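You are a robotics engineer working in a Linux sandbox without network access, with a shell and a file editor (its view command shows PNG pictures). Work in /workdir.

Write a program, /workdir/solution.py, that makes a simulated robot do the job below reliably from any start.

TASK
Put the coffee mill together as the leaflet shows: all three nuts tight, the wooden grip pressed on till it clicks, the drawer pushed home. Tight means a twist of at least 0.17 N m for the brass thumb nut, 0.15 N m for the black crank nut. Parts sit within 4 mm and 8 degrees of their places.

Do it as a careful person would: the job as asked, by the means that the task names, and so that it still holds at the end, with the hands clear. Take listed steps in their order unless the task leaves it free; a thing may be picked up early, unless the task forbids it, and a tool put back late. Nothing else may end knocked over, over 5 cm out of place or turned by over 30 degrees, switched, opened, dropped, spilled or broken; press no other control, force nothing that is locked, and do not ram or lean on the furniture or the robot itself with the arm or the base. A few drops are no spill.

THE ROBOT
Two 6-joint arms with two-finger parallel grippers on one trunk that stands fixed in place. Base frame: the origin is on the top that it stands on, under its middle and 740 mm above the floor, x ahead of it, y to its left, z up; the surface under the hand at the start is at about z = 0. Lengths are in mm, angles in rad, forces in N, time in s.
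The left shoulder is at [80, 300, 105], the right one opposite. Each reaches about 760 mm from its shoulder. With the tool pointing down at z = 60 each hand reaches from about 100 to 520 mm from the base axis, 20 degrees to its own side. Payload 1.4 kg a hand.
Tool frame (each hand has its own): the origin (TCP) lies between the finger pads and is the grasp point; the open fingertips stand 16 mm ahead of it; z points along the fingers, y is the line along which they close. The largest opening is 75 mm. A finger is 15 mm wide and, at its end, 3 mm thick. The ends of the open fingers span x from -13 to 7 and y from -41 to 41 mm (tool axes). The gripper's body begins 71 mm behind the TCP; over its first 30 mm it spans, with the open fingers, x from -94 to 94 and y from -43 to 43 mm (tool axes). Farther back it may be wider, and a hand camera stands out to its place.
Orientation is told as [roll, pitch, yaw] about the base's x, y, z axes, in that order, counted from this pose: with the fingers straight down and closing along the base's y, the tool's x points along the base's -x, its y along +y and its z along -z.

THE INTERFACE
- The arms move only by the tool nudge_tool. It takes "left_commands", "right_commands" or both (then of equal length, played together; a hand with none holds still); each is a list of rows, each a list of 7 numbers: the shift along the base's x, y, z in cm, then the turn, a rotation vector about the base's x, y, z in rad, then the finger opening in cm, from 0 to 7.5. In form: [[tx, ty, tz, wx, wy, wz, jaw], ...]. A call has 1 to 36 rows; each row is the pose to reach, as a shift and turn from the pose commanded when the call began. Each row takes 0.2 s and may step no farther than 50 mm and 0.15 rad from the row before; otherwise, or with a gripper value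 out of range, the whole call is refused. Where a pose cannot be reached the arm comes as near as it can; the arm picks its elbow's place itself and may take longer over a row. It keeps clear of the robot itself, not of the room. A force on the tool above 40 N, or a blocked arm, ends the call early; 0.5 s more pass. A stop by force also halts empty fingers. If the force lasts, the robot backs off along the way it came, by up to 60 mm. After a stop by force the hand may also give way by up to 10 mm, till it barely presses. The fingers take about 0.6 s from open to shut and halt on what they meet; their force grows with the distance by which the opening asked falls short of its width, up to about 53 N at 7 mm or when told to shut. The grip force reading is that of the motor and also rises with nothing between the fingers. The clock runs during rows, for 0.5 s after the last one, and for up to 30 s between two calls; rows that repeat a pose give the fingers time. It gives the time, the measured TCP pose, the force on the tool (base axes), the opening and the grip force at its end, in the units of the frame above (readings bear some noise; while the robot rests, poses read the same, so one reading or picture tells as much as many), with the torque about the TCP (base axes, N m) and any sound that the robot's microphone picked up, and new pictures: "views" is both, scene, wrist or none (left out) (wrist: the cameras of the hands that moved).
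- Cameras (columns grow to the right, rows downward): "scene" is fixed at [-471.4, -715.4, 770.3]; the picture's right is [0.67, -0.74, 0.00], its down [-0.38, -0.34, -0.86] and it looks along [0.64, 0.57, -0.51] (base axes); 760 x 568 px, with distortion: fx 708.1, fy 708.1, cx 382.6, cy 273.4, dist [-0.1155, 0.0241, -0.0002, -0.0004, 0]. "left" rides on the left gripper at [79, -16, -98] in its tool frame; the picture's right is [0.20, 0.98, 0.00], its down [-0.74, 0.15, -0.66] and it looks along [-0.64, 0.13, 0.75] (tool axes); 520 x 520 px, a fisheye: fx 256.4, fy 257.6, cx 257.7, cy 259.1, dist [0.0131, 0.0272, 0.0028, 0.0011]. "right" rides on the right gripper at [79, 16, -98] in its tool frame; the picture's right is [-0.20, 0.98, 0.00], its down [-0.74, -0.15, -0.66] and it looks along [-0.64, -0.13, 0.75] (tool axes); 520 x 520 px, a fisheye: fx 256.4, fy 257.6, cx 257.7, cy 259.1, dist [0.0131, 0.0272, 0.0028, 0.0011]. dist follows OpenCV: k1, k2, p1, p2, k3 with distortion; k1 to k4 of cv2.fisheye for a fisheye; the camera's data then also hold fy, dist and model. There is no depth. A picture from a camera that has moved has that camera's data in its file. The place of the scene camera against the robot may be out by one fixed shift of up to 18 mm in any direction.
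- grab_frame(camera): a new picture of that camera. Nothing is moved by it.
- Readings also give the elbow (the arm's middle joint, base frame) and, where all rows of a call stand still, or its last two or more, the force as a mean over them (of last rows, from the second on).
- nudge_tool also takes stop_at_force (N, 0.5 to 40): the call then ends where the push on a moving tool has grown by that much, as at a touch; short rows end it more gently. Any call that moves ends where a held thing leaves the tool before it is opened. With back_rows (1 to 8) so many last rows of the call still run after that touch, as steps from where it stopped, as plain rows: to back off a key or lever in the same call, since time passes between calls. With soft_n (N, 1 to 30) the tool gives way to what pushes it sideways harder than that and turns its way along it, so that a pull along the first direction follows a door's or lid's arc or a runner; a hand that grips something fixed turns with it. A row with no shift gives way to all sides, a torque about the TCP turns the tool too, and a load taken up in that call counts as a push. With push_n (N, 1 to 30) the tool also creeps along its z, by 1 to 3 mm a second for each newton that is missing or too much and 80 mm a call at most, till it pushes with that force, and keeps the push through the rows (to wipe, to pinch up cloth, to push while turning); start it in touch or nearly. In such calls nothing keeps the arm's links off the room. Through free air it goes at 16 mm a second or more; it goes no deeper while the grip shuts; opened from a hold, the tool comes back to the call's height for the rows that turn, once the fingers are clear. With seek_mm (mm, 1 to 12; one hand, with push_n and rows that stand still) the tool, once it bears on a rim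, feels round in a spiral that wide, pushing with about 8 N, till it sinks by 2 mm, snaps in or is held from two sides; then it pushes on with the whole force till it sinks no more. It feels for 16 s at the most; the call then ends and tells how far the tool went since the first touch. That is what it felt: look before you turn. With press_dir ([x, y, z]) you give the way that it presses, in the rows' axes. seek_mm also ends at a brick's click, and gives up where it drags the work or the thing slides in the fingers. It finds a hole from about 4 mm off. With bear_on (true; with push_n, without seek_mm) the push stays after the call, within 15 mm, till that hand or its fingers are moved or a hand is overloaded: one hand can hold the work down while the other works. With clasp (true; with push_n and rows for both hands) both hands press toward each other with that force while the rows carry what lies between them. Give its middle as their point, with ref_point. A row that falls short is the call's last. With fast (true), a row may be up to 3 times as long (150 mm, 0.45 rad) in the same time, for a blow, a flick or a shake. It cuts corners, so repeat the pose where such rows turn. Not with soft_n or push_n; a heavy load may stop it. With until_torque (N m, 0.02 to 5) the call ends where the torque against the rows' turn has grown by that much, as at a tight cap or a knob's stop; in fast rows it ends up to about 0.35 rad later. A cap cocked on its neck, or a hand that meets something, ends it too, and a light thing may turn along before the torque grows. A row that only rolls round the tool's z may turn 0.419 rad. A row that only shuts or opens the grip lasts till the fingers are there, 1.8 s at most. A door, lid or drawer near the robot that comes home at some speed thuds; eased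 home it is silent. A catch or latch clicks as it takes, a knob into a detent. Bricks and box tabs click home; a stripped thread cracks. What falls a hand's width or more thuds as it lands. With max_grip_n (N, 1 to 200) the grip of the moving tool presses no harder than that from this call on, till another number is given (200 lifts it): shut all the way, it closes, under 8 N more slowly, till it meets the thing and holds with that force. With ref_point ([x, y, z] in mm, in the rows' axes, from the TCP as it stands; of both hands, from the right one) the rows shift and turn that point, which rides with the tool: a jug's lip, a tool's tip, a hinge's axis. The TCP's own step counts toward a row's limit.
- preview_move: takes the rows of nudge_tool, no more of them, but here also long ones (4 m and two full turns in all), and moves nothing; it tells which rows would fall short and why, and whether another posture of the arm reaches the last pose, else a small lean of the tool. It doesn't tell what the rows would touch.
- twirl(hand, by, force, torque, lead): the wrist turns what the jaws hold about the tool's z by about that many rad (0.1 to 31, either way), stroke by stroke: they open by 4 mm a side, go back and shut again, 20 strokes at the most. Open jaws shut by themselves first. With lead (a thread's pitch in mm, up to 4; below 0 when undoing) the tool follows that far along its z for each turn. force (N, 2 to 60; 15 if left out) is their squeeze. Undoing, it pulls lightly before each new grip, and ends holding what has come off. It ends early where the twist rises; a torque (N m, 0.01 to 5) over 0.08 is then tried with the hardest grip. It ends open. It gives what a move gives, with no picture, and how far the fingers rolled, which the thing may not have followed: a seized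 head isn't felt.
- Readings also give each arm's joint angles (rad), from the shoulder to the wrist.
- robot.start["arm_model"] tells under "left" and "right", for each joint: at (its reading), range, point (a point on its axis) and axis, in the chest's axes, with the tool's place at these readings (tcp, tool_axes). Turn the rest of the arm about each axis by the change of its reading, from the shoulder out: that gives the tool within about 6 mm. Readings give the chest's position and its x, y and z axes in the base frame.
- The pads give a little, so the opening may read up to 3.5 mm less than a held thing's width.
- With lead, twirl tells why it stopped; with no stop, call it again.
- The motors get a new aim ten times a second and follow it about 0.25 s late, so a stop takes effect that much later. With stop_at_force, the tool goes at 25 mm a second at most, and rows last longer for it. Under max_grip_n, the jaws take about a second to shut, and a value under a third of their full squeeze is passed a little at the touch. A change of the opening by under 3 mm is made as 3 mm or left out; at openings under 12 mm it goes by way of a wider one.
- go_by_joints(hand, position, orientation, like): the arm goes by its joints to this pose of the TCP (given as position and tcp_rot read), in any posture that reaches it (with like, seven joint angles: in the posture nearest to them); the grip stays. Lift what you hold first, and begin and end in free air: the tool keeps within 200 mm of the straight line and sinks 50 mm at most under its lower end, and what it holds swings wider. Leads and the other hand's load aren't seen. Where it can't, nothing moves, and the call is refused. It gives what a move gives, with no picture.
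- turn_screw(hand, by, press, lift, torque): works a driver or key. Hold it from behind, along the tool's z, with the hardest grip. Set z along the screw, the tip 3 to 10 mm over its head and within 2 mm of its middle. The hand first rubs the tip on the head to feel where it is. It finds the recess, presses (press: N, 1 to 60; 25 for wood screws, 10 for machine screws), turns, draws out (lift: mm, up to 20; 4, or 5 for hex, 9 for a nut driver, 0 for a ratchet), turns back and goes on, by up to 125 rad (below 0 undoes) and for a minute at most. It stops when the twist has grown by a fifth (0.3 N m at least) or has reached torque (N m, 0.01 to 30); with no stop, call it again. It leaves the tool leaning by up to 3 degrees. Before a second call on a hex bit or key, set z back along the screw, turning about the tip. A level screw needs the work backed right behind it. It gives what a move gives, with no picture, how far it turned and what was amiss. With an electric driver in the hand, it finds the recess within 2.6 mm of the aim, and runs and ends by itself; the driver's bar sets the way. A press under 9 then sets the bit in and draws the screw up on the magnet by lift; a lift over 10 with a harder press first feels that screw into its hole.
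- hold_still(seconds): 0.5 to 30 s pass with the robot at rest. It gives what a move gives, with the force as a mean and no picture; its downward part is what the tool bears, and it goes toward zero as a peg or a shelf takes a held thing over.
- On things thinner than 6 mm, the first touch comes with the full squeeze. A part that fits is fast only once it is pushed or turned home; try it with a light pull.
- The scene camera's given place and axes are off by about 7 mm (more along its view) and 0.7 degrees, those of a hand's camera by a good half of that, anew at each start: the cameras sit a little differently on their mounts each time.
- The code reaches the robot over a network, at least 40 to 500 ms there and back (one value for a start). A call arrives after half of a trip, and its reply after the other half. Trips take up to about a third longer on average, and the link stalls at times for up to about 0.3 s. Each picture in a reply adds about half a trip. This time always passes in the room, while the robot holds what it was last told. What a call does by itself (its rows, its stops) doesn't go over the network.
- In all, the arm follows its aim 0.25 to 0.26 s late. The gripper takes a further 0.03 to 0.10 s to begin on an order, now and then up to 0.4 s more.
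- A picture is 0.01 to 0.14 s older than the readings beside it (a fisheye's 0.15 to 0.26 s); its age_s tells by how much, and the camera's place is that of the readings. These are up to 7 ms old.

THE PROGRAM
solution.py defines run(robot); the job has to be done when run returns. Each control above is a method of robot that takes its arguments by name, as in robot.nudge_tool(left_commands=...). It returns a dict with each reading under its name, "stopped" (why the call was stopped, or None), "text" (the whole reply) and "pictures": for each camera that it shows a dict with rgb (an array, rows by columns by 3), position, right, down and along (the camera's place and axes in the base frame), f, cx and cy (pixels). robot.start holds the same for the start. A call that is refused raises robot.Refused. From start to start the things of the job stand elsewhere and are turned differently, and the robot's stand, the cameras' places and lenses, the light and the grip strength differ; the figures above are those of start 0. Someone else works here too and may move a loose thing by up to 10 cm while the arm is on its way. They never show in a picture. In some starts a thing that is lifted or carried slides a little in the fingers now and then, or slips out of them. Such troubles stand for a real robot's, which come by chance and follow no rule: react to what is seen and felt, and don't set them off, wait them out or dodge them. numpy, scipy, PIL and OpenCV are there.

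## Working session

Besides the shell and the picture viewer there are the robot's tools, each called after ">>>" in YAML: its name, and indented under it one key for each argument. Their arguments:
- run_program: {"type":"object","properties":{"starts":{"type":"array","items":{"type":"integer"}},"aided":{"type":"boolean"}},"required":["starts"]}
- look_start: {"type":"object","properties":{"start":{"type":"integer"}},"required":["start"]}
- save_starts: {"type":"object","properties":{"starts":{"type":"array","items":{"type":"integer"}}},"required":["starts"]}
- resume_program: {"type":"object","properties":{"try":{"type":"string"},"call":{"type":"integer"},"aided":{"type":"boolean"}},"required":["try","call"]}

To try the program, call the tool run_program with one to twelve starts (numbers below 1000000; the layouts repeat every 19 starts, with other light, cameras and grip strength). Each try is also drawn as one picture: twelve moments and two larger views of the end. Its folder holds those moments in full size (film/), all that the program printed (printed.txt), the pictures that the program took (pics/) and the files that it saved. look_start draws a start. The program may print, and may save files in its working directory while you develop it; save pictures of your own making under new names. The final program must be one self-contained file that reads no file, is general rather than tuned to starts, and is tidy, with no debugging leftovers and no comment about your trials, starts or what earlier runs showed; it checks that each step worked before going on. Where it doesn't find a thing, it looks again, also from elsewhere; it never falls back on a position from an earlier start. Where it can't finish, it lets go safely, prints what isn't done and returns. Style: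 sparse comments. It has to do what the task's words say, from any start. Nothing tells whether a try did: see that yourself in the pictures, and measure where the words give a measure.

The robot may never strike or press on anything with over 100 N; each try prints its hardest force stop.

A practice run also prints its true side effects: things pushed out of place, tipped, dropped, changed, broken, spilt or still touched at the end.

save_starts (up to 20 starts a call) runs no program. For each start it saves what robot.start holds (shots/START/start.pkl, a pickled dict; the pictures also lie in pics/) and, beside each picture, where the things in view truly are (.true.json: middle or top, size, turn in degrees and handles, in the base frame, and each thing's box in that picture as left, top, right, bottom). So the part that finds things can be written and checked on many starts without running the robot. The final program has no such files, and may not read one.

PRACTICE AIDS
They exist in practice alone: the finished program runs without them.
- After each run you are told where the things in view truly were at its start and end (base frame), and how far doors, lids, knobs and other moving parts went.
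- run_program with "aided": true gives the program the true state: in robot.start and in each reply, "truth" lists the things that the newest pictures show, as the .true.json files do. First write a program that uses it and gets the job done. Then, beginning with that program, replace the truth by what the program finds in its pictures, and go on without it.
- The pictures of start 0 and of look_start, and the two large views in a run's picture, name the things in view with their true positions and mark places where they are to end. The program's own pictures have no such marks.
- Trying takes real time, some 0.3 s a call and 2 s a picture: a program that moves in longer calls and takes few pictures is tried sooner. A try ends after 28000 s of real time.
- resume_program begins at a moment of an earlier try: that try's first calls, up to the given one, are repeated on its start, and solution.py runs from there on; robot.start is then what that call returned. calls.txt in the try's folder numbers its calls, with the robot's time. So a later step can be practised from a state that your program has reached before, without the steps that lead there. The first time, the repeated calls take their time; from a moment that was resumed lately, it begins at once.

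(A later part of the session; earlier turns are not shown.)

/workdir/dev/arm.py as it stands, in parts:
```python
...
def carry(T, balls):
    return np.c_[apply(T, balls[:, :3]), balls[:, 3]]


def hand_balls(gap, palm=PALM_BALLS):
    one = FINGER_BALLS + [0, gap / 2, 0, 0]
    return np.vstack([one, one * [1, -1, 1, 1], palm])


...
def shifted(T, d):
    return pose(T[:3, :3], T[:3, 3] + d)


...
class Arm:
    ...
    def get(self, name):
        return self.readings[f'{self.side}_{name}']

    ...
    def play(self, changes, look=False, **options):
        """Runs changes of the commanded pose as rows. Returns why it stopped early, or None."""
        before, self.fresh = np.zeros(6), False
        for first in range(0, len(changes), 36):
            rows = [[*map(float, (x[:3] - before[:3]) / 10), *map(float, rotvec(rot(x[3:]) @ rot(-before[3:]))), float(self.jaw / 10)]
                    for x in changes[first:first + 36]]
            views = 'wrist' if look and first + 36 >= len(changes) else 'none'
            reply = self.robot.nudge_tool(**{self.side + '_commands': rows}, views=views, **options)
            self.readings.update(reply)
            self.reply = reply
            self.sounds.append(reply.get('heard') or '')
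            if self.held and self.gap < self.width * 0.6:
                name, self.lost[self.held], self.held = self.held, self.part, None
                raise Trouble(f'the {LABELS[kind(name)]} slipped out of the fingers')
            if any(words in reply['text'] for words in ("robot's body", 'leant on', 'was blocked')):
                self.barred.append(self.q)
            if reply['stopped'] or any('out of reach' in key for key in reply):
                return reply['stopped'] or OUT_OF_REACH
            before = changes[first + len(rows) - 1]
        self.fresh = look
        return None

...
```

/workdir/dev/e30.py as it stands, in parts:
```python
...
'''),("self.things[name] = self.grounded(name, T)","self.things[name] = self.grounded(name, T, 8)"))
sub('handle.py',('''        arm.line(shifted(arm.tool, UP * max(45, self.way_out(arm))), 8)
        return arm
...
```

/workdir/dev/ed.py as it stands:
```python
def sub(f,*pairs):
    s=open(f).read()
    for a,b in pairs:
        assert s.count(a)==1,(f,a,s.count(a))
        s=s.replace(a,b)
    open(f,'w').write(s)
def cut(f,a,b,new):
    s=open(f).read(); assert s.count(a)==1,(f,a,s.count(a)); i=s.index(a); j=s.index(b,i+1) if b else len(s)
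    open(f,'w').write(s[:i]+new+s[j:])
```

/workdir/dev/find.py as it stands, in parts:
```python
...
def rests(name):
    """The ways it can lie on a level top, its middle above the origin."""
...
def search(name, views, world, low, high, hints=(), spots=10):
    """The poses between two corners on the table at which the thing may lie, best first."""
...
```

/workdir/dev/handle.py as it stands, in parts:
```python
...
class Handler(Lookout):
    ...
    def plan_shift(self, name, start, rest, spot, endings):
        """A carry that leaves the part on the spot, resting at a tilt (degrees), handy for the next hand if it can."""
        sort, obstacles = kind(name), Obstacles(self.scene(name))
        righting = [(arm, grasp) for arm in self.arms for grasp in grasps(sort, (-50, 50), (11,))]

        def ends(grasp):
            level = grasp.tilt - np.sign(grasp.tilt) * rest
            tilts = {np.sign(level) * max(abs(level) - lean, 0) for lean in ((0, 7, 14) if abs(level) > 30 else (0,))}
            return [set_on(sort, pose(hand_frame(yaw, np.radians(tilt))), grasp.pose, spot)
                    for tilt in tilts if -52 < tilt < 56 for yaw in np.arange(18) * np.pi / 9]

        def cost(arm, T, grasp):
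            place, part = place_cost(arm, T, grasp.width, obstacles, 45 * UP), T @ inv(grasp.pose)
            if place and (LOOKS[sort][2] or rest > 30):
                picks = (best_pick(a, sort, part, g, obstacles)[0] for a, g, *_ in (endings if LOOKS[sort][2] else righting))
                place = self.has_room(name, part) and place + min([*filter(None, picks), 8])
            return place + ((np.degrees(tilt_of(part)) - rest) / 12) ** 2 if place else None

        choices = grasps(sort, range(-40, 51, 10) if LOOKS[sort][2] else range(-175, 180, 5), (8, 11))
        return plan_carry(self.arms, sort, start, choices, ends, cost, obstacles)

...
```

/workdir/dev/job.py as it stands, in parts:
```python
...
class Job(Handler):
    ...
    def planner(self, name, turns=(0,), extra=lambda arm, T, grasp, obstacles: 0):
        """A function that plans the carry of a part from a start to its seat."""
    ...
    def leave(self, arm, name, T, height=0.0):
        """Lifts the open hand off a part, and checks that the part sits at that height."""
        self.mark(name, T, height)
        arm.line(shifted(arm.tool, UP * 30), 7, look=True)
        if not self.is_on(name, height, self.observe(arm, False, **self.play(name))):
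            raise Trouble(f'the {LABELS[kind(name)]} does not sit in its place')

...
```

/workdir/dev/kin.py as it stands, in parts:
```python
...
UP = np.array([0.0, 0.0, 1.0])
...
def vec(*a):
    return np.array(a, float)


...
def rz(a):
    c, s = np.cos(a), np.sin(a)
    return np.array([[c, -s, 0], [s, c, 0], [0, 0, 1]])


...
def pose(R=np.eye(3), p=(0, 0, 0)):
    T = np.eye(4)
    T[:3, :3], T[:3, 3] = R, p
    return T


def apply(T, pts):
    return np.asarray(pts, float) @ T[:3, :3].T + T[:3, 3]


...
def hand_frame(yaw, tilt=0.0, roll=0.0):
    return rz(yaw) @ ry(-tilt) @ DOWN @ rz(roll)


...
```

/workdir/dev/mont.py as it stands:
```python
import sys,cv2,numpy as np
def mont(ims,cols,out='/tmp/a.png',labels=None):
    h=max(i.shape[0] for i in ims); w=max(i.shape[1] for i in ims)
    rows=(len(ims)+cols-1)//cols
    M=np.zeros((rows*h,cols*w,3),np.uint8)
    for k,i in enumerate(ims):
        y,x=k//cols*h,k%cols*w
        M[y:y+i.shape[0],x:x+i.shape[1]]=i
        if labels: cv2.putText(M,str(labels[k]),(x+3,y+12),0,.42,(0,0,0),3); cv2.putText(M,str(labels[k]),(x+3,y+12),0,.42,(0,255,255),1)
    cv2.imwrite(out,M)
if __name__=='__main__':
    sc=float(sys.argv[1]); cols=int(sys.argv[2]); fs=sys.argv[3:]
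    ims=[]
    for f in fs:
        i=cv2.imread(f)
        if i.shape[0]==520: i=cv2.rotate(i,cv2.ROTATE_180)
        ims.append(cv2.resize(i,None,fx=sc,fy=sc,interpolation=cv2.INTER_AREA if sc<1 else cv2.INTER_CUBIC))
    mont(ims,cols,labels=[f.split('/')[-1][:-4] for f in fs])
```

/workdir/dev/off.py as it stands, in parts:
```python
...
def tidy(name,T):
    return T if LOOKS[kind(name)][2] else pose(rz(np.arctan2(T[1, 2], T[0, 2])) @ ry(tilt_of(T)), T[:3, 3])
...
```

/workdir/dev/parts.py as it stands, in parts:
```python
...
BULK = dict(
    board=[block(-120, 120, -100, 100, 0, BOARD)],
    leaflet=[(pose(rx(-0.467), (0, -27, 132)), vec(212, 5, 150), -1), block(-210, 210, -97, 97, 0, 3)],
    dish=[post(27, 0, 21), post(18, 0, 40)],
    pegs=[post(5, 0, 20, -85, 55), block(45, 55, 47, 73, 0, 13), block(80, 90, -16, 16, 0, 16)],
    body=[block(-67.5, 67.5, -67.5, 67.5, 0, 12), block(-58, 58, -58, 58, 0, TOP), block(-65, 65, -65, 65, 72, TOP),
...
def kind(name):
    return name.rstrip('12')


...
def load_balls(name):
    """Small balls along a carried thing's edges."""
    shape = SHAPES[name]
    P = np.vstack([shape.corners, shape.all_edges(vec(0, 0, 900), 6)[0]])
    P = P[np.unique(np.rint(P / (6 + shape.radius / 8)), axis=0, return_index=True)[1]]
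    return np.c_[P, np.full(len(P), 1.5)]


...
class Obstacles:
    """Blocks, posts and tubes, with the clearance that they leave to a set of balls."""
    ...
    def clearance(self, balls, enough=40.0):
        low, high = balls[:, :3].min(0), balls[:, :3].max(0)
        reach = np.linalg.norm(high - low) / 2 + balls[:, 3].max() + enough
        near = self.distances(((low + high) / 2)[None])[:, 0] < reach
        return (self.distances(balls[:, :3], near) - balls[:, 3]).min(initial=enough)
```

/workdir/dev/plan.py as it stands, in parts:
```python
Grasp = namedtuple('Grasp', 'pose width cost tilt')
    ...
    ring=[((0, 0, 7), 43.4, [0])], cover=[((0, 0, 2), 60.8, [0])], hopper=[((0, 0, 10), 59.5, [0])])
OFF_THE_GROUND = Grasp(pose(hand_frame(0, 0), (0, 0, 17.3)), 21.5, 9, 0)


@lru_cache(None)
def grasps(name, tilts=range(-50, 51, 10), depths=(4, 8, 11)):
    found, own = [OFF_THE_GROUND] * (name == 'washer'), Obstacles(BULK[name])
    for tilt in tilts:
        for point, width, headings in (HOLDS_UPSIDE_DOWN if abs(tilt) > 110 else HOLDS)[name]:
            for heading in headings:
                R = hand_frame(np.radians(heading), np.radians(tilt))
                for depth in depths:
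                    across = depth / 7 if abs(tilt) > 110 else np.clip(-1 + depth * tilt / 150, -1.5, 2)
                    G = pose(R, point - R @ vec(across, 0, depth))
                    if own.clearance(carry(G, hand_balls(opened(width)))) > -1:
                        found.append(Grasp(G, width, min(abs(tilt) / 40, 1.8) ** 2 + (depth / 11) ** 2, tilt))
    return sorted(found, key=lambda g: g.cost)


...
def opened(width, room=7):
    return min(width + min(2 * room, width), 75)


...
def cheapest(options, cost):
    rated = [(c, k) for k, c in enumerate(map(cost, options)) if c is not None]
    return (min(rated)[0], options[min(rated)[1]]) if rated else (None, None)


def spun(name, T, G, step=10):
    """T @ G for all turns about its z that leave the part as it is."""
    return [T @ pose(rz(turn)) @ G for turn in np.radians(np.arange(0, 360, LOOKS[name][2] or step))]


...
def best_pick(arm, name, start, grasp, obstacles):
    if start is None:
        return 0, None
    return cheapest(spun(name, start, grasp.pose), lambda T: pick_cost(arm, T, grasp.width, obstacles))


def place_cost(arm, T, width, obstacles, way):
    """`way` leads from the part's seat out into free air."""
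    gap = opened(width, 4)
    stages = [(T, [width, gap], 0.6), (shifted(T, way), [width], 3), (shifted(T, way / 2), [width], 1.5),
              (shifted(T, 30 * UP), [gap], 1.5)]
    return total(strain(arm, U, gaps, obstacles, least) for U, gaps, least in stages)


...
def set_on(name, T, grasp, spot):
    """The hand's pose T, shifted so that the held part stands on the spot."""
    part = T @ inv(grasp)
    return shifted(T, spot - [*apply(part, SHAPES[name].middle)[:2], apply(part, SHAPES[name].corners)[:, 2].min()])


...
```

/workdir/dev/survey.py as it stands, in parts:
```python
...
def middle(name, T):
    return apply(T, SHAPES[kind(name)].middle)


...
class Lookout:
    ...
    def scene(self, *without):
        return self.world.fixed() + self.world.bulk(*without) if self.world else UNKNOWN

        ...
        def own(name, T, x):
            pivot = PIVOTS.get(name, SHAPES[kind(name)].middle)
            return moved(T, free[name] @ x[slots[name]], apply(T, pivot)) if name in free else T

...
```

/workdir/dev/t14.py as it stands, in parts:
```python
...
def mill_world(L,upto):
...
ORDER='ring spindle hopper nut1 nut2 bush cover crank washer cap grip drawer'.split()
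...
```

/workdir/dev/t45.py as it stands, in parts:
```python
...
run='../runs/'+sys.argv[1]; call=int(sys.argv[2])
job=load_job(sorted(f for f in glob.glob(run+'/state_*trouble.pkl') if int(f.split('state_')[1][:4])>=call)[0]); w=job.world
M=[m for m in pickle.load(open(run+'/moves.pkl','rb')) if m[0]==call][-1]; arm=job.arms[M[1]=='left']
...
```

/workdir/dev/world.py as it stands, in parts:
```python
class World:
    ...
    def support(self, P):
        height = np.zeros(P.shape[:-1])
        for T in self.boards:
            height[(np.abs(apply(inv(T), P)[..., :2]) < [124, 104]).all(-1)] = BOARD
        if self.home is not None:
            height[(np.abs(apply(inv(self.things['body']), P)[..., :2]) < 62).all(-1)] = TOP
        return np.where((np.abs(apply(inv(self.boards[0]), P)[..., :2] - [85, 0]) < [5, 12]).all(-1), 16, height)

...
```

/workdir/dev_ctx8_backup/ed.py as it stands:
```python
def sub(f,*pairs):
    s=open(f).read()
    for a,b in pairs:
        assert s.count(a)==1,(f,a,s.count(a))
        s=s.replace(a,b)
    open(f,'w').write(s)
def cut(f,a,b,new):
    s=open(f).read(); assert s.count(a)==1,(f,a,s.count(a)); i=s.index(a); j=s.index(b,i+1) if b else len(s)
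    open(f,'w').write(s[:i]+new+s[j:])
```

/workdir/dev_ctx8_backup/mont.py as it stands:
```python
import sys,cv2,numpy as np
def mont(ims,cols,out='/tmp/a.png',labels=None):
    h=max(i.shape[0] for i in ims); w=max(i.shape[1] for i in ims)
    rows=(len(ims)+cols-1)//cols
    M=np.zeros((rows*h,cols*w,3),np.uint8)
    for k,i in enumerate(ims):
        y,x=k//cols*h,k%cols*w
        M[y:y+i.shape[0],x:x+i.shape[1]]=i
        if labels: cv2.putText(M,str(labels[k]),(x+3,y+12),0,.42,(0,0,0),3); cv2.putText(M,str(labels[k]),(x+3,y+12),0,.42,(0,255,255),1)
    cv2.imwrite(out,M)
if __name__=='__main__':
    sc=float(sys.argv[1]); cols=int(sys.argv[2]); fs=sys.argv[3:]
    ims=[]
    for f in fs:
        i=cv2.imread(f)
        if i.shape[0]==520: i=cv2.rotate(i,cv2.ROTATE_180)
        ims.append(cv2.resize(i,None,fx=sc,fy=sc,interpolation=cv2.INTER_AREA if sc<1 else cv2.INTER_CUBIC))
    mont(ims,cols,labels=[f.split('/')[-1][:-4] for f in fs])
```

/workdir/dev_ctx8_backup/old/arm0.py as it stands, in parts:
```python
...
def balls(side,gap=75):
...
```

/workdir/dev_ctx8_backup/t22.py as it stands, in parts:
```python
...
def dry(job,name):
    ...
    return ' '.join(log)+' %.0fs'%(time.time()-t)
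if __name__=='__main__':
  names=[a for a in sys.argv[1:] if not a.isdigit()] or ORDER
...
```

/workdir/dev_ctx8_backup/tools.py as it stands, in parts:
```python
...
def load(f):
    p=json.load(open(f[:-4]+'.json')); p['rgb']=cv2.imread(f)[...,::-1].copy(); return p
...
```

```bash
cd /workdir/dev; cat > t56.py <<'E'
"""drop test of planning: t56 name[,name] seeds LAYOUTS"""
from t22 import *
def dropped(job,name,seed):
    w=job.world; r=np.random.default_rng(seed); s=kind(name)
    a=middle(name,w.things[name]) if name in w.things else vec(300,0,0); b=w.things['body'][:3,3]
    ways=[(k,T) for k,T in rests(s) if not (s=='spindle' and k[0]==0)]
    tilts=sorted({k[0] for k,_ in ways})
    for _ in range(500):
        tilt=tilts[r.integers(len(tilts))]; opts=[T for k,T in ways if k[0]==tilt]
        p=(a+(b-a)*r.random()+r.normal(size=3)*45)*[1,1,0]; p[2]=w.support(p[None])[0]
        T=shifted(pose(rz(r.random()*6.28))@opts[0],p); balls=carry(T,load_balls(s))
        if p[2]<20 and np.ptp(w.support(balls[:,:3]))==0 and Obstacles(job.scene(name)[3:]).clearance(balls)>0 and p[0]>130: return tidy(name,T),tilt
if __name__=='__main__':
  for L in map(int,sys.argv[3:]):
    for name in sys.argv[1].split(','):
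      for seed in map(int,sys.argv[2].split(',')):
        job=mill_world(L,ORDER[:ORDER.index(name)]); T,tilt=dropped(job,name,seed*100+L); job.world.things[name]=T
        print(L,name,seed,tilt,middle(name,T)[:2].astype(int),int(np.degrees(np.arctan2(T[1,2],T[0,2]))),'|',dry(job,name),flush=True)
E
(timeout 280 ./py t56.py spindle 0 16 1 3 5 7 9 11 13 15 17 > /tmp/d1.txt 2>&1 &) ; timeout 280 ./py t56.py spindle 0 0 2 4 6 8 10 12 14 18 > /tmp/d2.txt 2>&1; sleep 2; cat /tmp/d1.txt /tmp/d2.txt | cut -c1-230
```

```text
16 spindle 0 97 [268 329] -109 | l>97(97)@[405 158] l>97(97)@[405  83] l>97(97)@[405 188] l>97(97)@[405 143] l>97(97)@[405  83] l>97(97)@[405 188] l>97(97)@[405 143] FAIL the spindle could not be stood up 79s
1 spindle 0 97 [182 276] 9 | l>97(97)@[405 354] l>97(97)@[420 414] l>97(97)@[405 354] l>97(97)@[420 414] l>97(97)@[405 354] l>97(97)@[420 414] l>97(97)@[405 354] FAIL the spindle could not be stood up 74s
3 spindle 0 97 [294 322] -39 | l>97(97)@[315 367] l>97(97)@[405  82] l>97(97)@[315 367] l>97(97)@[405  82] l>97(97)@[315 367] l>97(97)@[405  82] l>97(97)@[315 367] FAIL the spindle could not be stood up 100s
0 spindle 0 97 [283 209] -138 | l>97(97)@[150  14] l>97(97)@[150 -45] l>97(97)@[150  14] l>97(97)@[150 -45] l>97(97)@[150  14] l>97(97)@[150 -45] l>97(97)@[150  14] FAIL the spindle could not be stood up 103s
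2 spindle 0 97 [230 293] 157 | l>97(97)@[390 144] l>97(97)@[390  84] l>97(97)@[390 129] l>97(97)@[390  84] l>97(97)@[390 129] l>97(97)@[390  84] l>97(97)@[390 129] FAIL the spindle could not be stood up 72s
```

```bash
cd /workdir/dev; cat > t57.py <<'E'
from t56 import *
L=int(sys.argv[1]); job=mill_world(L,['ring']); name='spindle'
T,tilt=dropped(job,name,L); job.world.things[name]=T; ob=Obstacles(job.scene(name)); table=Obstacles(job.scene(name)[:3])
print(T)
for g in grasps('spindle',range(-175,180,5),(8,11)):
    if 35<=abs(g.tilt)<=60:
        Ts=[U for U in spun(name,T,g.pose) if U[2,2]<-0.55 and abs(U[2,1])<.25]
        if not Ts: continue
        cl=max(table.clearance(carry(U,hand_balls(9.8))) for U in Ts)
        picks=[best_pick(a,name,T,g,ob)[0] for a in job.arms]
        cup=[cheapest([set_on(name,pose(hand_frame(y,np.radians(g.tilt))),g.pose,job.world.cup[:3,3]) for y in np.arange(18)*np.pi/9],lambda U:place_cost(a,U,g.width,ob,45*UP))[0] for a in job.arms]
        mill=[job.planner(name)(None,[a],[g]) for a in job.arms]
        print(g.tilt,apply(g.pose,(0,0,9))[2].round(),'clear %.1f'%cl,picks,cup,[m and round(m.cost,1) for m in mill])
E
./py t57.py 16; git -C /workdir log --oneline 2>/dev/null | head -3
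```

```text
[[  0.04   0.94  -0.33 286.52]
 [  0.11  -0.34  -0.93 380.58]
 [ -0.99   0.    -0.12  24.31]
 [  0.     0.     0.     1.  ]]
-45 68.0 clear -3.1 [None, None] [None, np.float64(1.4852175764310873)] [np.float64(3.8), np.float64(3.6)]
-45 80.0 clear -4.6 [None, None] [None, np.float64(1.7549268814692722)] [np.float64(4.1), np.float64(3.7)]
45 68.0 clear -24.1 [None, None] [None, np.float64(1.3229808819800686)] [np.float64(2.3), np.float64(2.3)]
45 80.0 clear -25.5 [None, None] [None, np.float64(1.3216904986487354)] [np.float64(2.3), np.float64(2.3)]
-50 69.0 clear -3.1 [None, None] [None, np.float64(1.696836834148489)] [np.float64(4.0), np.float64(3.9)]
-50 81.0 clear -4.6 [None, None] [None, np.float64(1.7732163192962642)] [np.float64(4.1), np.float64(3.9)]
50 69.0 clear -14.7 [None, None] [None, np.float64(1.4895129569037968)] [np.float64(2.6), np.float64(2.7)]
50 81.0 clear -16.2 [None, None] [None, np.float64(1.4879153513182046)] [np.float64(2.6), np.float64(2.7)]
-45 70.0 clear -1.3 [None, None] [None, np.float64(1.5395747951797798)] [np.float64(4.3), np.float64(4.1)]
-45 82.0 clear -2.8 [None, None] [None, np.float64(1.874703516693779)] [np.float64(4.7), np.float64(4.2)]
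45 71.0 clear -22.7 [None, None] [None, np.float64(1.3401913593712558)] [np.float64(2.8), np.float64(2.8)]
45 83.0 clear -24.2 [None, None] [None, np.float64(1.338874689802327)] [np.float64(2.8), np.float64(2.8)]
-55 69.0 clear -3.1 [None, None] [None, np.float64(2.0913554258635956)] [np.float64(4.4), np.float64(4.2)]
-55 81.0 clear -4.5 [None, None] [None, np.float64(1.9633461938246843)] [np.float64(4.4), np.float64(4.2)]
55 69.0 clear -5.2 [None, None] [None, np.float64(1.6711209961484517)] [np.float64(2.9), np.float64(3.0)]
55 81.0 clear -6.6 [None, None] [None, np.float64(1.6691501344131927)] [np.float64(2.9), np.float64(3.0)]
-50 70.0 clear -1.1 [None, None] [None, np.float64(1.7600157570503763)] [np.float64(4.5), np.float64(4.4)]
-50 82.0 clear -2.6 [None, None] [None, np.float64(1.9157737107503814)] [np.float64(4.6), np.float64(4.4)]
50 71.0 clear -12.9 [None, None] [None, np.float64(1.5133641994626028)] [np.float64(3.1), np.float64(3.1)]
50 83.0 clear -14.4 [None, None] [None, np.float64(1.5117316984690454)] [np.float64(3.1), np.float64(3.1)]
-60 69.0 clear -2.9 [None, None] [None, np.float64(2.424219543355863)] [np.float64(4.8), np.float64(4.6)]
-60 81.0 clear -4.4 [None, None] [None, np.float64(2.342135668406369)] [np.float64(4.8), np.float64(4.6)]
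60 69.0 clear -3.4 [None, None] [np.float64(0.5585135436022853), np.float64(1.8718140942569939)] [np.float64(3.3), np.float64(3.4)]
60 81.0 clear -4.8 [None, None] [np.float64(0.5283598894126686), np.float64(1.8693383823878549)] [np.float64(3.3), np.float64(3.4)]
-55 70.0 clear -0.9 [None, None] [None, np.float64(2.2664364167270405)] [np.float64(4.8), np.float64(4.7)]
-55 82.0 clear -2.3 [None, None] [None, np.float64(2.1420030204435694)] [np.float64(4.9), np.float64(4.7)]
55 71.0 clear -3.0 [None, None] [None, np.float64(1.7020278825142148)] [np.float64(3.4), np.float64(3.5)]
55 83.0 clear -4.4 [None, None] [None, np.float64(1.7000114501502355)] [np.float64(3.4), np.float64(3.5)]
-60 70.0 clear -0.6 [None, None] [None, np.float64(2.7632486936653744)] [np.float64(5.2), np.float64(5.1)]
-60 82.0 clear -2.0 [None, None] [None, np.float64(2.6422146671410087)] [np.float64(5.2), np.float64(5.1)]
60 71.0 clear -1.0 [None, None] [np.float64(0.6815924129127162), np.float64(1.9092225853409712)] [np.float64(3.7), np.float64(3.9)]
60 83.0 clear -2.4 [None, None] [np.float64(0.587134357458771), np.float64(1.9176296626175287)] [np.float64(3.7), np.float64(3.9)]
```

```bash
cd /workdir/dev; cat > t57.py <<'E'
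from t56 import *
L=int(sys.argv[1]); job=mill_world(L,['ring']); name='spindle'
T,tilt=dropped(job,name,L); job.world.things[name]=T; ob=Obstacles(job.scene(name)); table=Obstacles(job.scene(name)[:3]); own=Obstacles(BULK[name])
for z in (52,58,64):
  for depth in (11,13):
    for tilt in (-65,-60,-55,55,60,65,70):
        R=hand_frame(0,np.radians(tilt)); g=Grasp(pose(R,(0,0,z)-R@vec(np.sign(tilt)*2,0,depth)),9.8,3,tilt)
        Ts=[U for U in spun(name,T,g.pose) if U[2,2]<-0.55 and abs(U[2,1])<.25]
        if not Ts: continue
        cl=max(table.clearance(carry(U,hand_balls(9.8,job.arms[0].palm))) for U in Ts)
        mill=[job.planner(name)(None,[a],[g]) for a in job.arms]
        print(z,depth,tilt,'clear %.1f own %.1f'%(cl,own.clearance(carry(g.pose,hand_balls(opened(9.8))))),[m and round(float(m.cost),1) for m in mill])
E
./py t57.py 16
```

```text
52 11 -65 clear 1.5 own 4.9 [5.2, 5.1]
52 11 -60 clear 1.1 own 4.8 [5.0, 4.8]
52 11 -55 clear 0.8 own 4.8 [4.9, 4.7]
52 11 55 clear -3.5 own 4.8 [3.5, 3.6]
52 11 60 clear 1.0 own 4.8 [3.5, 3.7]
52 11 65 clear 1.4 own 4.9 [3.5, 3.8]
52 11 70 clear 1.9 own 4.9 [3.5, 4.0]
52 13 -65 clear 3.2 own 4.8 [5.2, 5.0]
52 13 -60 clear 2.7 own 4.8 [5.0, 4.8]
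52 13 -55 clear 2.2 own 4.9 [4.9, 4.8]
52 13 55 clear -2.2 own 4.9 [3.5, 3.6]
52 13 60 clear 2.6 own 4.8 [3.5, 3.7]
52 13 65 clear 3.1 own 4.8 [3.5, 3.8]
52 13 70 clear 3.6 own 4.8 [3.5, 4.0]
58 11 -65 clear 0.8 own 4.9 [5.1, 4.9]
58 11 -60 clear 0.4 own 4.8 [5.0, 4.8]
58 11 -55 clear 0.0 own 4.8 [4.9, 4.8]
58 11 55 clear -1.7 own 4.8 [3.5, 3.6]
58 11 60 clear 0.3 own 4.8 [3.5, 3.7]
58 11 65 clear 0.7 own 4.9 [3.5, 3.8]
58 11 70 clear 1.1 own 4.9 [3.5, 3.9]
58 13 -65 clear 2.5 own 4.8 [5.0, 4.9]
58 13 -60 clear 2.0 own 4.8 [4.9, 4.8]
58 13 -55 clear 1.5 own 4.9 [4.9, 4.8]
58 13 55 clear -0.3 own 4.9 [3.5, 3.6]
58 13 60 clear 1.9 own 4.8 [3.5, 3.7]
58 13 65 clear 2.4 own 4.8 [3.5, 3.8]
58 13 70 clear 2.9 own 4.8 [3.5, 3.9]
64 11 -65 clear 0.0 own 4.9 [5.1, 4.9]
64 11 -60 clear -0.4 own 4.8 [5.0, 4.8]
64 11 -55 clear -0.7 own 4.8 [4.9, 4.8]
64 11 55 clear -2.5 own 4.8 [3.5, 3.6]
64 11 60 clear -0.5 own 4.8 [3.5, 3.7]
64 11 65 clear -0.1 own 4.9 [3.5, 3.8]
64 11 70 clear 0.4 own 4.9 [3.5, 3.9]
64 13 -65 clear 1.7 own 4.8 [5.0, 4.9]
64 13 -60 clear 1.2 own 4.8 [4.9, 4.8]
64 13 -55 clear 0.8 own 4.9 [4.9, 4.8]
64 13 55 clear -1.0 own 4.9 [3.5, 3.6]
64 13 60 clear 1.1 own 4.8 [3.5, 3.7]
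64 13 65 clear 1.6 own 4.8 [3.5, 3.8]
64 13 70 clear 2.2 own 4.8 [3.5, 3.9]
```

```bash
cd /workdir/dev; mkdir -p v1 && cp $(for m in $(cat modules.txt); do echo $m.py; done) v1/; cat > e31.py <<'E'
from ed import *
sub('plan.py',
("""OFF_THE_GROUND = Grasp(pose(hand_frame(0, 0), (0, 0, 17.3)), 21.5, 9, 0)
""","""OFF_THE_GROUND = Grasp(pose(hand_frame(0, 0), (0, 0, 17.3)), 21.5, 9, 0)
# Holds with the very fingertips, for thin parts that lie on the table.
LAST_RESORT = dict(washer=[OFF_THE_GROUND], spindle=[
    Grasp(pose(hand_frame(0, np.radians(tilt)), (0, 0, 56)) @ pose(p=(-2 * np.sign(tilt), 0, -12.5)), 9.8, 6, tilt)
    for tilt in (60, 65, 70, -55, -60)])
"""),
("found, own = [OFF_THE_GROUND] * (name == 'washer'), Obstacles(BULK[name])","found, own = list(LAST_RESORT.get(name, [])), Obstacles(BULK[name])"))
sub('handle.py',
("""            tilts = {np.sign(level) * max(abs(level) - lean, 0) for lean in ((0, 7, 14) if abs(level) > 30 else (0,))}
            return [set_on(sort, pose(hand_frame(yaw, np.radians(tilt))), grasp.pose, spot)
                    for tilt in tilts if -52 < tilt < 56 for yaw in np.arange(18) * np.pi / 9]
""","""            tilts = {np.sign(level) * max(abs(level) - lean, 0) for lean in ((0, 7, 14) if abs(level) > 30 else (0,))}
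            tilts = [level] * (abs(level) < 72) if sort == 'spindle' and not rest else [tilt for tilt in tilts if -52 < tilt < 56]
            return [set_on(sort, pose(hand_frame(yaw, np.radians(tilt))), grasp.pose, spot)
                    for tilt in tilts for yaw in np.arange(18) * np.pi / 9]
"""))
E
./py e31.py; (timeout 280 ./py t56.py spindle 0 16 1 3 5 7 9 11 13 15 17 > /tmp/d1.txt 2>&1 &) ; timeout 280 ./py t56.py spindle 0 0 2 4 6 8 10 12 14 18 > /tmp/d2.txt 2>&1; sleep 2; cat /tmp/d1.txt /tmp/d2.txt | cut -c1-230
```

```text
Traceback (most recent call last):
  File "/workdir/dev/t56.py", line 18, in <module>
    print(L,name,seed,tilt,middle(name,T)[:2].astype(int),int(np.degrees(np.arctan2(T[1,2],T[0,2]))),'|',dry(job,name),flush=True)
                                                                                                         ~~~^^^^^^^^^^
  File "/workdir/dev/t22.py", line 17, in dry
    {'crank':job.put_on_crank,'nut':lambda:job.start_nut(name),'cap':lambda:job.start_nut(name)}.get(kind(name),lambda:job.bring(name))()
    ~~~~~~~~~~~~~~~~~~~~~~~~~~~~~~~~~~~~~~~~~~~~~~~~~~~~~~~~~~~~~~~~~~~~~~~~~~~~~~~~~~~~~~~~~~~~~~~~~~~~~~~~~~~~~~~~~~~~~~~~~~~~~~~~~~~^^
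  File "/workdir/dev/t22.py", line 17, in <lambda>
    {'crank':job.put_on_crank,'nut':lambda:job.start_nut(name),'cap':lambda:job.start_nut(name)}.get(kind(name),lambda:job.bring(name))()
                                                                                                                       ~~~~~~~~~^^^^^^
  File "/workdir/dev/job.py", line 73, in bring
    plan = self.fetch(name, self.planner(name, **choice))
  File "/workdir/dev/handle.py", line 186, in fetch
    self.shift(name, [plan for plan in endings[:8] if plan.cost < endings[0].cost + 4])
    ~~~~~~~~~~^^^^^^^^^^^^^^^^^^^^^^^^^^^^^^^^^^^^^^^^^^^^^^^^^^^^^^^^^^^^^^^^^^^^^^^^^
  File "/workdir/dev/handle.py", line 168, in shift
    for plan, spot in plans():
                      ~~~~~^^
  File "/workdir/dev/handle.py", line 160, in plans
    yield from ((self.plan_shift(name, start, 0, spot, endings), spot) for spot in spots if handy(spot))
  File "/workdir/dev/handle.py", line 160, in <genexpr>
    yield from ((self.plan_shift(name, start, 0, spot, endings), spot) for spot in spots if handy(spot))
                 ~~~~~~~~~~~~~~~^^^^^^^^^^^^^^^^^^^^^^^^^^^^^^^
  File "/workdir/dev/handle.py", line 133, in plan_shift
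    return plan_carry(self.arms, sort, start, choices, ends, cost, obstacles)
  File "/workdir/dev/plan.py", line 139, in plan_carry
    place, to = cheapest(ends(grasp), lambda T: cost(arm, T, grasp))
                         ~~~~^^^^^^^
  File "/workdir/dev/handle.py", line 121, in ends
    tilts = [level] * (abs(level) < 72) if sort == 'spindle' and not rest else [tilt for tilt in tilts if -52 < tilt < 56]
            ~~~~~~~~^~~~~~~~~~~~~~~~~~~
TypeError: can't multiply sequence by non-int of type 'numpy.bool'
0 spindle 0 97 [283 209] -138 | l 9.6 tilt 37/59 0s
Traceback (most recent call last):
  File "/workdir/dev/t56.py", line 18, in <module>
    print(L,name,seed,tilt,middle(name,T)[:2].astype(int),int(np.degrees(np.arctan2(T[1,2],T[0,2]))),'|',dry(job,name),flush=True)
                                                                                                         ~~~^^^^^^^^^^
  File "/workdir/dev/t22.py", line 17, in dry
    {'crank':job.put_on_crank,'nut':lambda:job.start_nut(name),'cap':lambda:job.start_nut(name)}.get(kind(name),lambda:job.bring(name))()
    ~~~~~~~~~~~~~~~~~~~~~~~~~~~~~~~~~~~~~~~~~~~~~~~~~~~~~~~~~~~~~~~~~~~~~~~~~~~~~~~~~~~~~~~~~~~~~~~~~~~~~~~~~~~~~~~~~~~~~~~~~~~~~~~~~~~^^
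  File "/workdir/dev/t22.py", line 17, in <lambda>
    {'crank':job.put_on_crank,'nut':lambda:job.start_nut(name),'cap':lambda:job.start_nut(name)}.get(kind(name),lambda:job.bring(name))()
                                                                                                                       ~~~~~~~~~^^^^^^
  File "/workdir/dev/job.py", line 73, in bring
    plan = self.fetch(name, self.planner(name, **choice))
  File "/workdir/dev/handle.py", line 186, in fetch
    self.shift(name, [plan for plan in endings[:8] if plan.cost < endings[0].cost + 4])
    ~~~~~~~~~~^^^^^^^^^^^^^^^^^^^^^^^^^^^^^^^^^^^^^^^^^^^^^^^^^^^^^^^^^^^^^^^^^^^^^^^^^
  File "/workdir/dev/handle.py", line 168, in shift
    for plan, spot in plans():
                      ~~~~~^^
  File "/workdir/dev/handle.py", line 160, in plans
    yield from ((self.plan_shift(name, start, 0, spot, endings), spot) for spot in spots if handy(spot))
  File "/workdir/dev/handle.py", line 160, in <genexpr>
    yield from ((self.plan_shift(name, start, 0, spot, endings), spot) for spot in spots if handy(spot))
                 ~~~~~~~~~~~~~~~^^^^^^^^^^^^^^^^^^^^^^^^^^^^^^^
  File "/workdir/dev/handle.py", line 133, in plan_shift
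    return plan_carry(self.arms, sort, start, choices, ends, cost, obstacles)
  File "/workdir/dev/plan.py", line 139, in plan_carry
    place, to = cheapest(ends(grasp), lambda T: cost(arm, T, grasp))
                         ~~~~^^^^^^^
  File "/workdir/dev/handle.py", line 121, in ends
    tilts = [level] * (abs(level) < 72) if sort == 'spindle' and not rest else [tilt for tilt in tilts if -52 < tilt < 56]
            ~~~~~~~~^~~~~~~~~~~~~~~~~~~
TypeError: can't multiply sequence by non-int of type 'numpy.bool'
```

```bash
cd /workdir/dev; cat > e32.py <<'E'
from ed import *
sub('handle.py',
("""            tilts = {np.sign(level) * max(abs(level) - lean, 0) for lean in ((0, 7, 14) if abs(level) > 30 else (0,))}
            tilts = [level] * (abs(level) < 72) if sort == 'spindle' and not rest else [tilt for tilt in tilts if -52 < tilt < 56]
            return [set_on(sort, pose(hand_frame(yaw, np.radians(tilt))), grasp.pose, spot)
                    for tilt in tilts for yaw in np.arange(18) * np.pi / 9]
""","""            tilts = {np.sign(level) * max(abs(level) - lean, 0) for lean in (leans if abs(level) > 30 else (0,))}
            return [set_on(sort, pose(hand_frame(yaw, np.radians(tilt))), grasp.pose, spot)
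                    for tilt in tilts if low < tilt < high for yaw in np.arange(18) * np.pi / 9]
"""),
("""        righting = [(arm, grasp) for arm in self.arms for grasp in grasps(sort, (-50, 50), (11,))]
""","""        righting = [(arm, grasp) for arm in self.arms for grasp in grasps(sort, (-50, 50), (11,))]
        leans, low, high = ((0,), -72, 72) if name == 'spindle' and not rest else ((0, 7, 14), -52, 56)
"""))
E
./py e32.py; (timeout 280 ./py t56.py spindle 0 16 1 3 5 7 9 11 13 15 17 > /tmp/d1.txt 2>&1 &) ; timeout 280 ./py t56.py spindle 0 0 2 4 6 8 10 12 14 18 > /tmp/d2.txt 2>&1; sleep 2; cat /tmp/d1.txt /tmp/d2.txt | cut -c1-230
```

```text
16 spindle 0 97 [268 329] -109 | l>97(97)@[405  98] l 9.7 tilt 37/59 17s
1 spindle 0 97 [182 276] 9 | l>97(97)@[405 354] l 8.4 tilt 37/59 12s
3 spindle 0 97 [294 322] -39 | l>97(97)@[315 367] l 7.9 tilt 27/70 19s
5 spindle 0 97 [337 279] 135 | l 9.0 tilt 37/59 0s
7 spindle 0 97 [310 257] 168 | FAIL the spindle lies where it cannot be taken 11s
9 spindle 0 97 [266 210] 179 | FAIL the spindle lies where it cannot be taken 13s
11 spindle 0 97 [298 322] 53 | l>97(97)@[315 246] l>97(97)@[150  36] r 8.6 tilt 41/54 35s
13 spindle 0 97 [179 199] 27 | l>97(97)@[150  27] r 9.0 tilt 37/59 36s
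15 spindle 0 97 [430  94] 6 | l>97(97)@[165  25] r 8.6 tilt 37/59 18s
17 spindle 0 97 [213 175] 5 | FAIL the spindle lies where it cannot be taken 12s
0 spindle 0 97 [283 209] -138 | l 9.6 tilt 37/59 0s
2 spindle 0 97 [230 293] 157 | l>97(97)@[390  84] l 9.2 tilt 37/59 12s
4 spindle 0 97 [341 324] 81 | l>97(97)@[150  86] l 8.3 tilt 27/70 54s
6 spindle 0 97 [279 292] -54 | l>97(97)@[150   2] r 8.7 tilt 37/59 14s
8 spindle 0 97 [184 210] 34 | r>97(104)@[150 -36] l 4.0 tilt 47/50 22s
10 spindle 0 97 [281 220] 4 | l>97(97)@[150  37] r 8.6 tilt 41/54 17s
12 spindle 0 97 [279 377] 125 | l>97(97)@[405 106] l 9.2 tilt 37/59 22s
14 spindle 0 97 [258 216] 10 | l>97(97)@[300 246] l 8.0 tilt 27/70 28s
18 spindle 0 97 [324 304] -18 | l>97(104)@[150  64] r 4.4 tilt 47/50 21s
```

```bash
cd /workdir/dev; mkdir -p snap; cp *.py modules.txt snap/ ; N=ring,hopper,nut1,nut2,bush,cover,crank,washer,cap,grip,drawer
(timeout 560 ./py t56.py $N 0 16 1 3 5 7 9 11 13 15 17 > /tmp/d1.txt 2>&1 &) ; timeout 560 ./py t56.py $N 0 0 2 4 6 8 10 12 14 18 > /tmp/d2.txt 2>&1; sleep 2; rm -r snap; cat /tmp/d1.txt /tmp/d2.txt | wc -l; cat /tmp/d1.txt /tmp/d2.txt | grep -v "^[^>F]*$" | cut -c1-200
```

```text
25
16 hopper 0 0 [366 156] 0 | l>0(0)@[330 293] l 2.0 tilt 29/29 8s
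16 nut2 0 180 [144 -35] -121 | r>90(104)@[ 150 -156] l>90(90)@[150 -96] l>0(14)@[150 -96] l 4.4 tilt 19/19 120s
16 bush 0 90 [372  88] 7 | l>90(90)@[150 -66] r 5.8 tilt 39/50 19s
16 cover 0 180 [241 -41] -121 | r>180(97)@[405 173] l>180(97)@[240 -51] r>180(90)@[405 113] r>180(97)@[240 -51] r>0(90)@[405 113] l 2.7 tilt 19/19 237s
16 washer 0 0 [305  29] 0 | FAIL the washer lies where it cannot be taken 39s
16 cap 0 180 [ 240 -119] -121 | r>96(96)@[240 -81] l>0(7)@[225 -81] l 5.5 tilt 29/29 48s
16 grip 0 78 [130  64] -121 | l>78(78)@[150 -36] r 4.6 tilt 38/40 31s
16 drawer 0 0 [291 404] 0 | l>0(0)@[330 413] l 1.7 tilt 0/0 7s
0 nut1 0 90 [289 -70] -66 | r>90(90)@[285 179] l>90(90)@[405 149] l>0(7)@[420 284] l 4.5 tilt 10/10 94s
0 nut2 0 180 [270 -57] -31 | FAIL the thumb nut lies where it cannot be taken 62s
0 bush 0 90 [320 -68] 145 | r>90(90)@[405 -75] r 5.8 tilt 39/50 21s
0 cover 0 180 [ 266 -148] 23 | r>0(90)@[150 -45] l 2.4 tilt 19/19 52s
0 washer 0 0 [269 -60] 0 | FAIL the washer lies where it cannot be taken 45s
0 cap 0 180 [ 295 -161] -31 | r>96(96)@[ 225 -180] r>0(6)@[ 225 -180] r 5.7 tilt 29/29 58s
0 grip 0 78 [ 346 -208] -31 | r>0(6)@[ 240 -195] r 2.1 tilt 29/29 8s
0 drawer 0 0 [225 256] 0 | l>0(0)@[315 314] l 1.4 tilt 0/0 5s
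2 ring 0 180 [247 264] 179 | l>180(104)@[420 429] l>22(90)@[420 -80] r 5.2 tilt 4/19 30s
2 nut1 0 180 [282  38] 35 | r>180(179)@[390  39] l>90(97)@[420 429] l>90(90)@[330 294] l>0(14)@[330 294] l 3.9 tilt 10/10 113s
```

```bash
cd /workdir/dev; cat > t58.py <<'E'
import glob,re,pickle,numpy as np
from off import *
n=0
for f in sorted(glob.glob('../runs/0[345]*/log.txt')):
    L=open(f).read().split('\n'); d=f[:-8]
    if int(d.split('/')[-1][:3])<36: continue
    if any('===== 0 ' in l for l in L): n+=1
    for k,l in enumerate(L):
        if 'TROUBLE' in l and ('slipped' in l or 'does not sit' in l):
            nx=[m for m in L[k+1:k+60] if ' locate ' in m or 'TROUBLE' in m or '=====' in m]
            st=sorted(glob.glob(d+'/state_*step1*.pkl')+glob.glob(d+'/state_*trouble.pkl'))
            b=pickle.load(open(st[0],'rb'))[3]['things']['body'] if st else np.eye(4)
            m=nx[0] if nx else ''; p=re.search(r'\[\(\[\s*(-?\d+)\s+(-?\d+)\s+(-?\d+)\]',m) if 'locate' in m else None
            rel=apply(inv(b),np.array(p.groups(),float)) if p else None
            print(d[8:],l[:60].replace('TROUBLE the ','').replace(' out of the fingers',''),'|',None if rel is None else (int(np.abs(rel[:2]).max()-67),int(rel[2])),'' if p else m[:70])
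print(n)
E
./py t58.py 2>&1 | cut -c1-170
```

```text
039_start28 [29] ring burr slipped | None [33] locate ring [(0.63 5.50 0) (0.63 4.90 0) (0.64 4.60 0) (0.64 4.50
040_start39 [37] ring burr slipped | None [41] locate ring [(0.62 4.80 0) (0.62 4.70 0) (0.38 1.90 19) (0.34 1.4
040_start39 [519] crank nut slipped | None [523] locate cap [(0.10 -0.10 1) (0.10 -0.20 94)]
042_start78 [390] washer does not sit in its place | None [393] locate washer [(0.22 0.00 13) (0.20 0.00 15) (0.20 0.00 13) (0.2
042_start81 [391] crank slipped | None [396] locate crank [(0.62 5.40 0) (0.57 4.90 4) (0.34 1.90 8) (0.03 -1
042_start82 [300] cover slipped | None [305] locate cover [(0.75 7.60 0) (0.75 7.40 0) (0.52 1.50 176)]
042_start86 [699] wooden grip does not sit in its place | None [705] locate grip [(0.61 1.00 25) (0.61 1.00 26) (0.61 1.00 25) (0.18 
042_start88 [321] cover slipped | None [325] locate cover [(0.64 5.70 0) (0.51 1.80 177) (0.06 -0.40 1)]
042_start88 [330] cover slipped | None [335] locate cover [(0.72 6.70 0) (0.72 6.30 0) (0.52 1.60 177)]
044_start133 [67] spindle does not sit in its place | None [70] locate spindle [(0.25 0.60 2) (0.18 -0.20 92) (0.16 -0.40 10) (0.
044_start145 [691] drawer slipped | None [695] locate drawer [(0.56 6.80 1) (0.55 5.20 0) (0.30 1.20 7) (0.20 -
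044_start147 [270] thumb nut does not sit in its place | None [273] locate nut2 [(0.40 1.50 56) (0.40 1.50 53) (0.40 1.50 56) (0.40 
044_start149 [213] thumb nut slipped | None [218] locate nut2 [(0.39 1.30 178) (0.39 1.30 178) (0.38 1.30 178) (0.
044_start150 [206] thumb nut slipped | None [211] locate nut2 [(0.47 2.40 90) (0.36 1.00 0) (0.35 1.00 0) (0.35 1.
048_start155 [571] drawer slipped | None [575] locate drawer NOT SEEN 0.36
048_start157 [414] crank slipped | None [419] locate crank [(0 0.53 4.41 4.41)] [([422.00 -102.00 20.00] [0.00
051_start163 [354] cover slipped | None [359] locate cover [(0 0.61 5.75 5.75) (180 0.59 3.82 3.82)] [([204.00
051_start165 [45] spindle slipped | None [49] locate spindle [(97 0.59 3.58 3.58)] [([284.00 243.00 16.00] [-8.
051_start165 [55] spindle slipped | None [59] locate spindle NOT SEEN 0.35
051_start165 [375] cover slipped | None [379] locate cover NOT SEEN 0.07
051_start168 [184] thumb nut slipped | None [189] locate nut2 [(180 0.44 2.17 2.17) (0 0.41 1.51 1.51) (54 0.37 1.
051_start168 [552] wooden grip slipped | None [559] locate grip [(78 0.69 2.32 2.32) (54 0.51 1.65 1.65) (0 0.21 0.0
051_start168 [617] drawer slipped | None [621] locate drawer [(0 0.59 7.22 7.22)] [([262.00 425.00 31.00] [8.00
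053_start172 [501] crank nut slipped | None [506] locate cap NOT SEEN 0.02
053_start172 [526] crank nut slipped | None [531] locate cap NOT SEEN 0.01
053_start178 [68] hopper slipped | None [76] locate hopper [(0 0.56 6.95 6.95)] [([424.00 365.00 34.00] [8.00 
054_start178 [748] drawer slipped | None [752] locate drawer [(0 0.60 7.03 7.03)] [([160.00 89.00 23.00] [0.00 
80
```

```bash
cd /workdir/dev; grep -n "#D" handle.py; cat dev.py; cat ed.py
```

```text
14:        #D note('at mill', score['body'])
49:        #D note('gripped', name, arm.gap, width, change(T, arm.tool))
60:        #D note('in hand', change(inv(plan.grasp.pose), inv(arm.grasp)), apply(inv(arm.tool) @ part, plan.grasp.pose[:3, 3])[1])
81:        #D note('put down', name, change(T, arm.tool), np.degrees(tilt_of(arm.part)))
170:                #D note('shift', name, tilt, '->', plan.arm.side, spot, plan.grasp.tilt, plan.cost, np.degrees(np.arccos(-plan.pick[2, 2])), np.degrees(np.arccos(-plan.place[2, 2])), np.degrees(tilt_of(plan.place @ inv(plan.grasp.pose))))
179:                #D note('plan', name, plan.arm.side, plan.cost, np.degrees(np.arccos(-plan.pick[2, 2])), np.degrees(np.arccos(-plan.place[2, 2])), plan.grasp.pose[:3, 3])
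import pickle, base64, time, traceback, zlib
np.set_printoptions(precision=2, suppress=True, linewidth=200)
_calls = [0]; _shown = [0]; _log = open('log.txt', 'w'); _truth = {}
def _fmt(a):
    if isinstance(a, list): return '[' + ' '.join(map(_fmt, a)) + ']'
    if isinstance(a, (float, np.floating)): return '%.2f' % a
    if isinstance(a, tuple): return '(' + ' '.join(map(_fmt, a)) + ')'
    if isinstance(a, np.ndarray) and a.shape == (6,) and a.dtype == float and np.abs(a[3:]).max() < 3.2: return '%s%s' % (a[:3], np.degrees(a[3:]).round(1))
    return str(a)
def note(*a):
    print('[%d]' % _calls[0], *map(_fmt, a), file=_log, flush=True)
_USUAL = {'stopped', 'pictures', 'truth', 'text', 'clock', 'chest position', 'chest axes'} | {a + '_' + b for a in ('left', 'right') for b in ('position', 'tcp_rot', 'contact_force', 'torque', 'finger_gap', 'gripper_force', 'joint angles', 'elbow')}
class Spy:
    def __init__(s, robot): s.robot, s.start, s.Refused = robot, robot.start, robot.Refused; s.f = open('trace.txt', 'w')
    def __getattr__(s, name):
        def call(**kw):
            _calls[0] += 1
            r = getattr(s.robot, name)(**kw)
            side = kw.get('hand') or ('left' if 'left_commands' in kw else 'right')
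            rows = kw.get(side + '_commands')
            print(_calls[0], name, side, rows and (len(rows), np.round(rows[-1], 2).tolist()), {k: v for k, v in kw.items() if 'commands' not in k},
                  *(r.get(side + '_' + k) for k in ('position', 'contact_force', 'torque', 'finger_gap')), r.get('stopped'),
                  {k: v for k, v in r.items() if k not in _USUAL and 'mean' not in k and 'joints allow' not in k}, file=s.f, flush=True)
            s.last = r
            return r
        return call
def show(view, things, tag, centre=None, half=None, size=480):
    Ts = [(SHAPES[kind(n)], inv(view.C) @ T) for n, T in things.items()]
    name = list(things)[-1]
    if centre is None: centre, half = middle(name, things[name]), SHAPES[kind(name)].radius + 22
    c = view.pixels(centre); k = -size / 2 / (half * view.lens.f[0] / np.linalg.norm(centre - view.C[:3, 3]))
    A = np.array([[k, 0, size / 2 - k * c[0]], [0, k, size / 2 - k * c[1]]])
    im = cv2.warpAffine(view.rgb[..., ::-1].astype(np.uint8), A, (size, size), flags=cv2.INTER_CUBIC)
    for s, T in Ts:
        l = view.outline(s, T, Ts)
        for (u, v), kd in zip(l.uv @ A[:, :2].T + A[:, 2], l.kind):
            if 0 <= u < size - 1 and 0 <= v < size - 1: im[int(v):int(v) + 2, int(u):int(u) + 2] = (255, 0, 255) if kd == 2 else (255, 255, 0)
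    cv2.imwrite('o%04d_%s_%s.png' % (_calls[0], tag, name), im)
    pickle.dump((view.arm.side, view.q, view.gap, view.C, view.arm.mount, things, view.arm.held), open('o%04d_%s.pkl' % (_calls[0], tag), 'wb'))
def _strip(d, *no): return {k: v for k, v in d.items() if k not in no}
def checkpoint(job, tag):
    state = (_calls[0], _strip(vars(job), 'robot', 'readings', 'arms', 'world'), [_strip(vars(a), 'robot', 'readings', 'reply', 'seen', 'neighbours') for a in job.arms], job.world and vars(job.world), _strip(job.readings, 'pictures'))
    open('state_%04d_%s.pkl' % (_calls[0], tag), 'wb').write(pickle.dumps(state)); note('---- checkpoint', tag); pickle.dump(_moves, open('moves.pkl', 'wb'))
_job = []; _troubles = []; _moves = []
def resumed(job):
    _job.append(job)
    job.robot = Spy(job.robot)
    for a in job.arms: a.robot = job.robot
    if STATE:
        _calls[0], own, arms, world, _ = pickle.loads(zlib.decompress(base64.b64decode(STATE)))
        vars(job).update(own); job.world = World(world['boards']); vars(job.world).update(world)
        for a, d in zip(job.arms, arms): vars(a).update(_strip(d, 'palm', 'reply')); a.table = a.table if a.table[0] < 1 else vec(a.table[0] - a.table[1], a.table[2] - a.table[1], a.table[1])
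    return job
_run = run
def run(robot):
    try: _run(robot); print(_calls[0], 'calls;', _troubles); checkpoint(_job[0], 'end')
    except Exception:
        note(traceback.format_exc()); checkpoint(_job[0], 'crash'); print(''.join(traceback.format_exc().splitlines(True)[-6:]))
def truth(job, word):
    return [(t['centre'], t['foot_top_z'], t['yaw'], t['tilt'], {k: v for k, v in t.items() if k not in ('name', 'centre', 'foot_top_z', 'yaw', 'tilt', 'size', 'box')}) for t in job.robot.last.get('truth', []) if word in t['name']]

TRUE = dict(ring='ring burr', spindle='burr spindle', hopper='copper hopper', nut='thumb', bush='bush', cover='cover', crank='mill crank', washer='washer', cap='black crank', grip='grip', drawer='drawer')
def sub(f,*pairs):
    s=open(f).read()
    for a,b in pairs:
        assert s.count(a)==1,(f,a,s.count(a))
        s=s.replace(a,b)
    open(f,'w').write(s)
def cut(f,a,b,new):
    s=open(f).read(); assert s.count(a)==1,(f,a,s.count(a)); i=s.index(a); j=s.index(b,i+1) if b else len(s)
    open(f,'w').write(s[:i]+new+s[j:])
```

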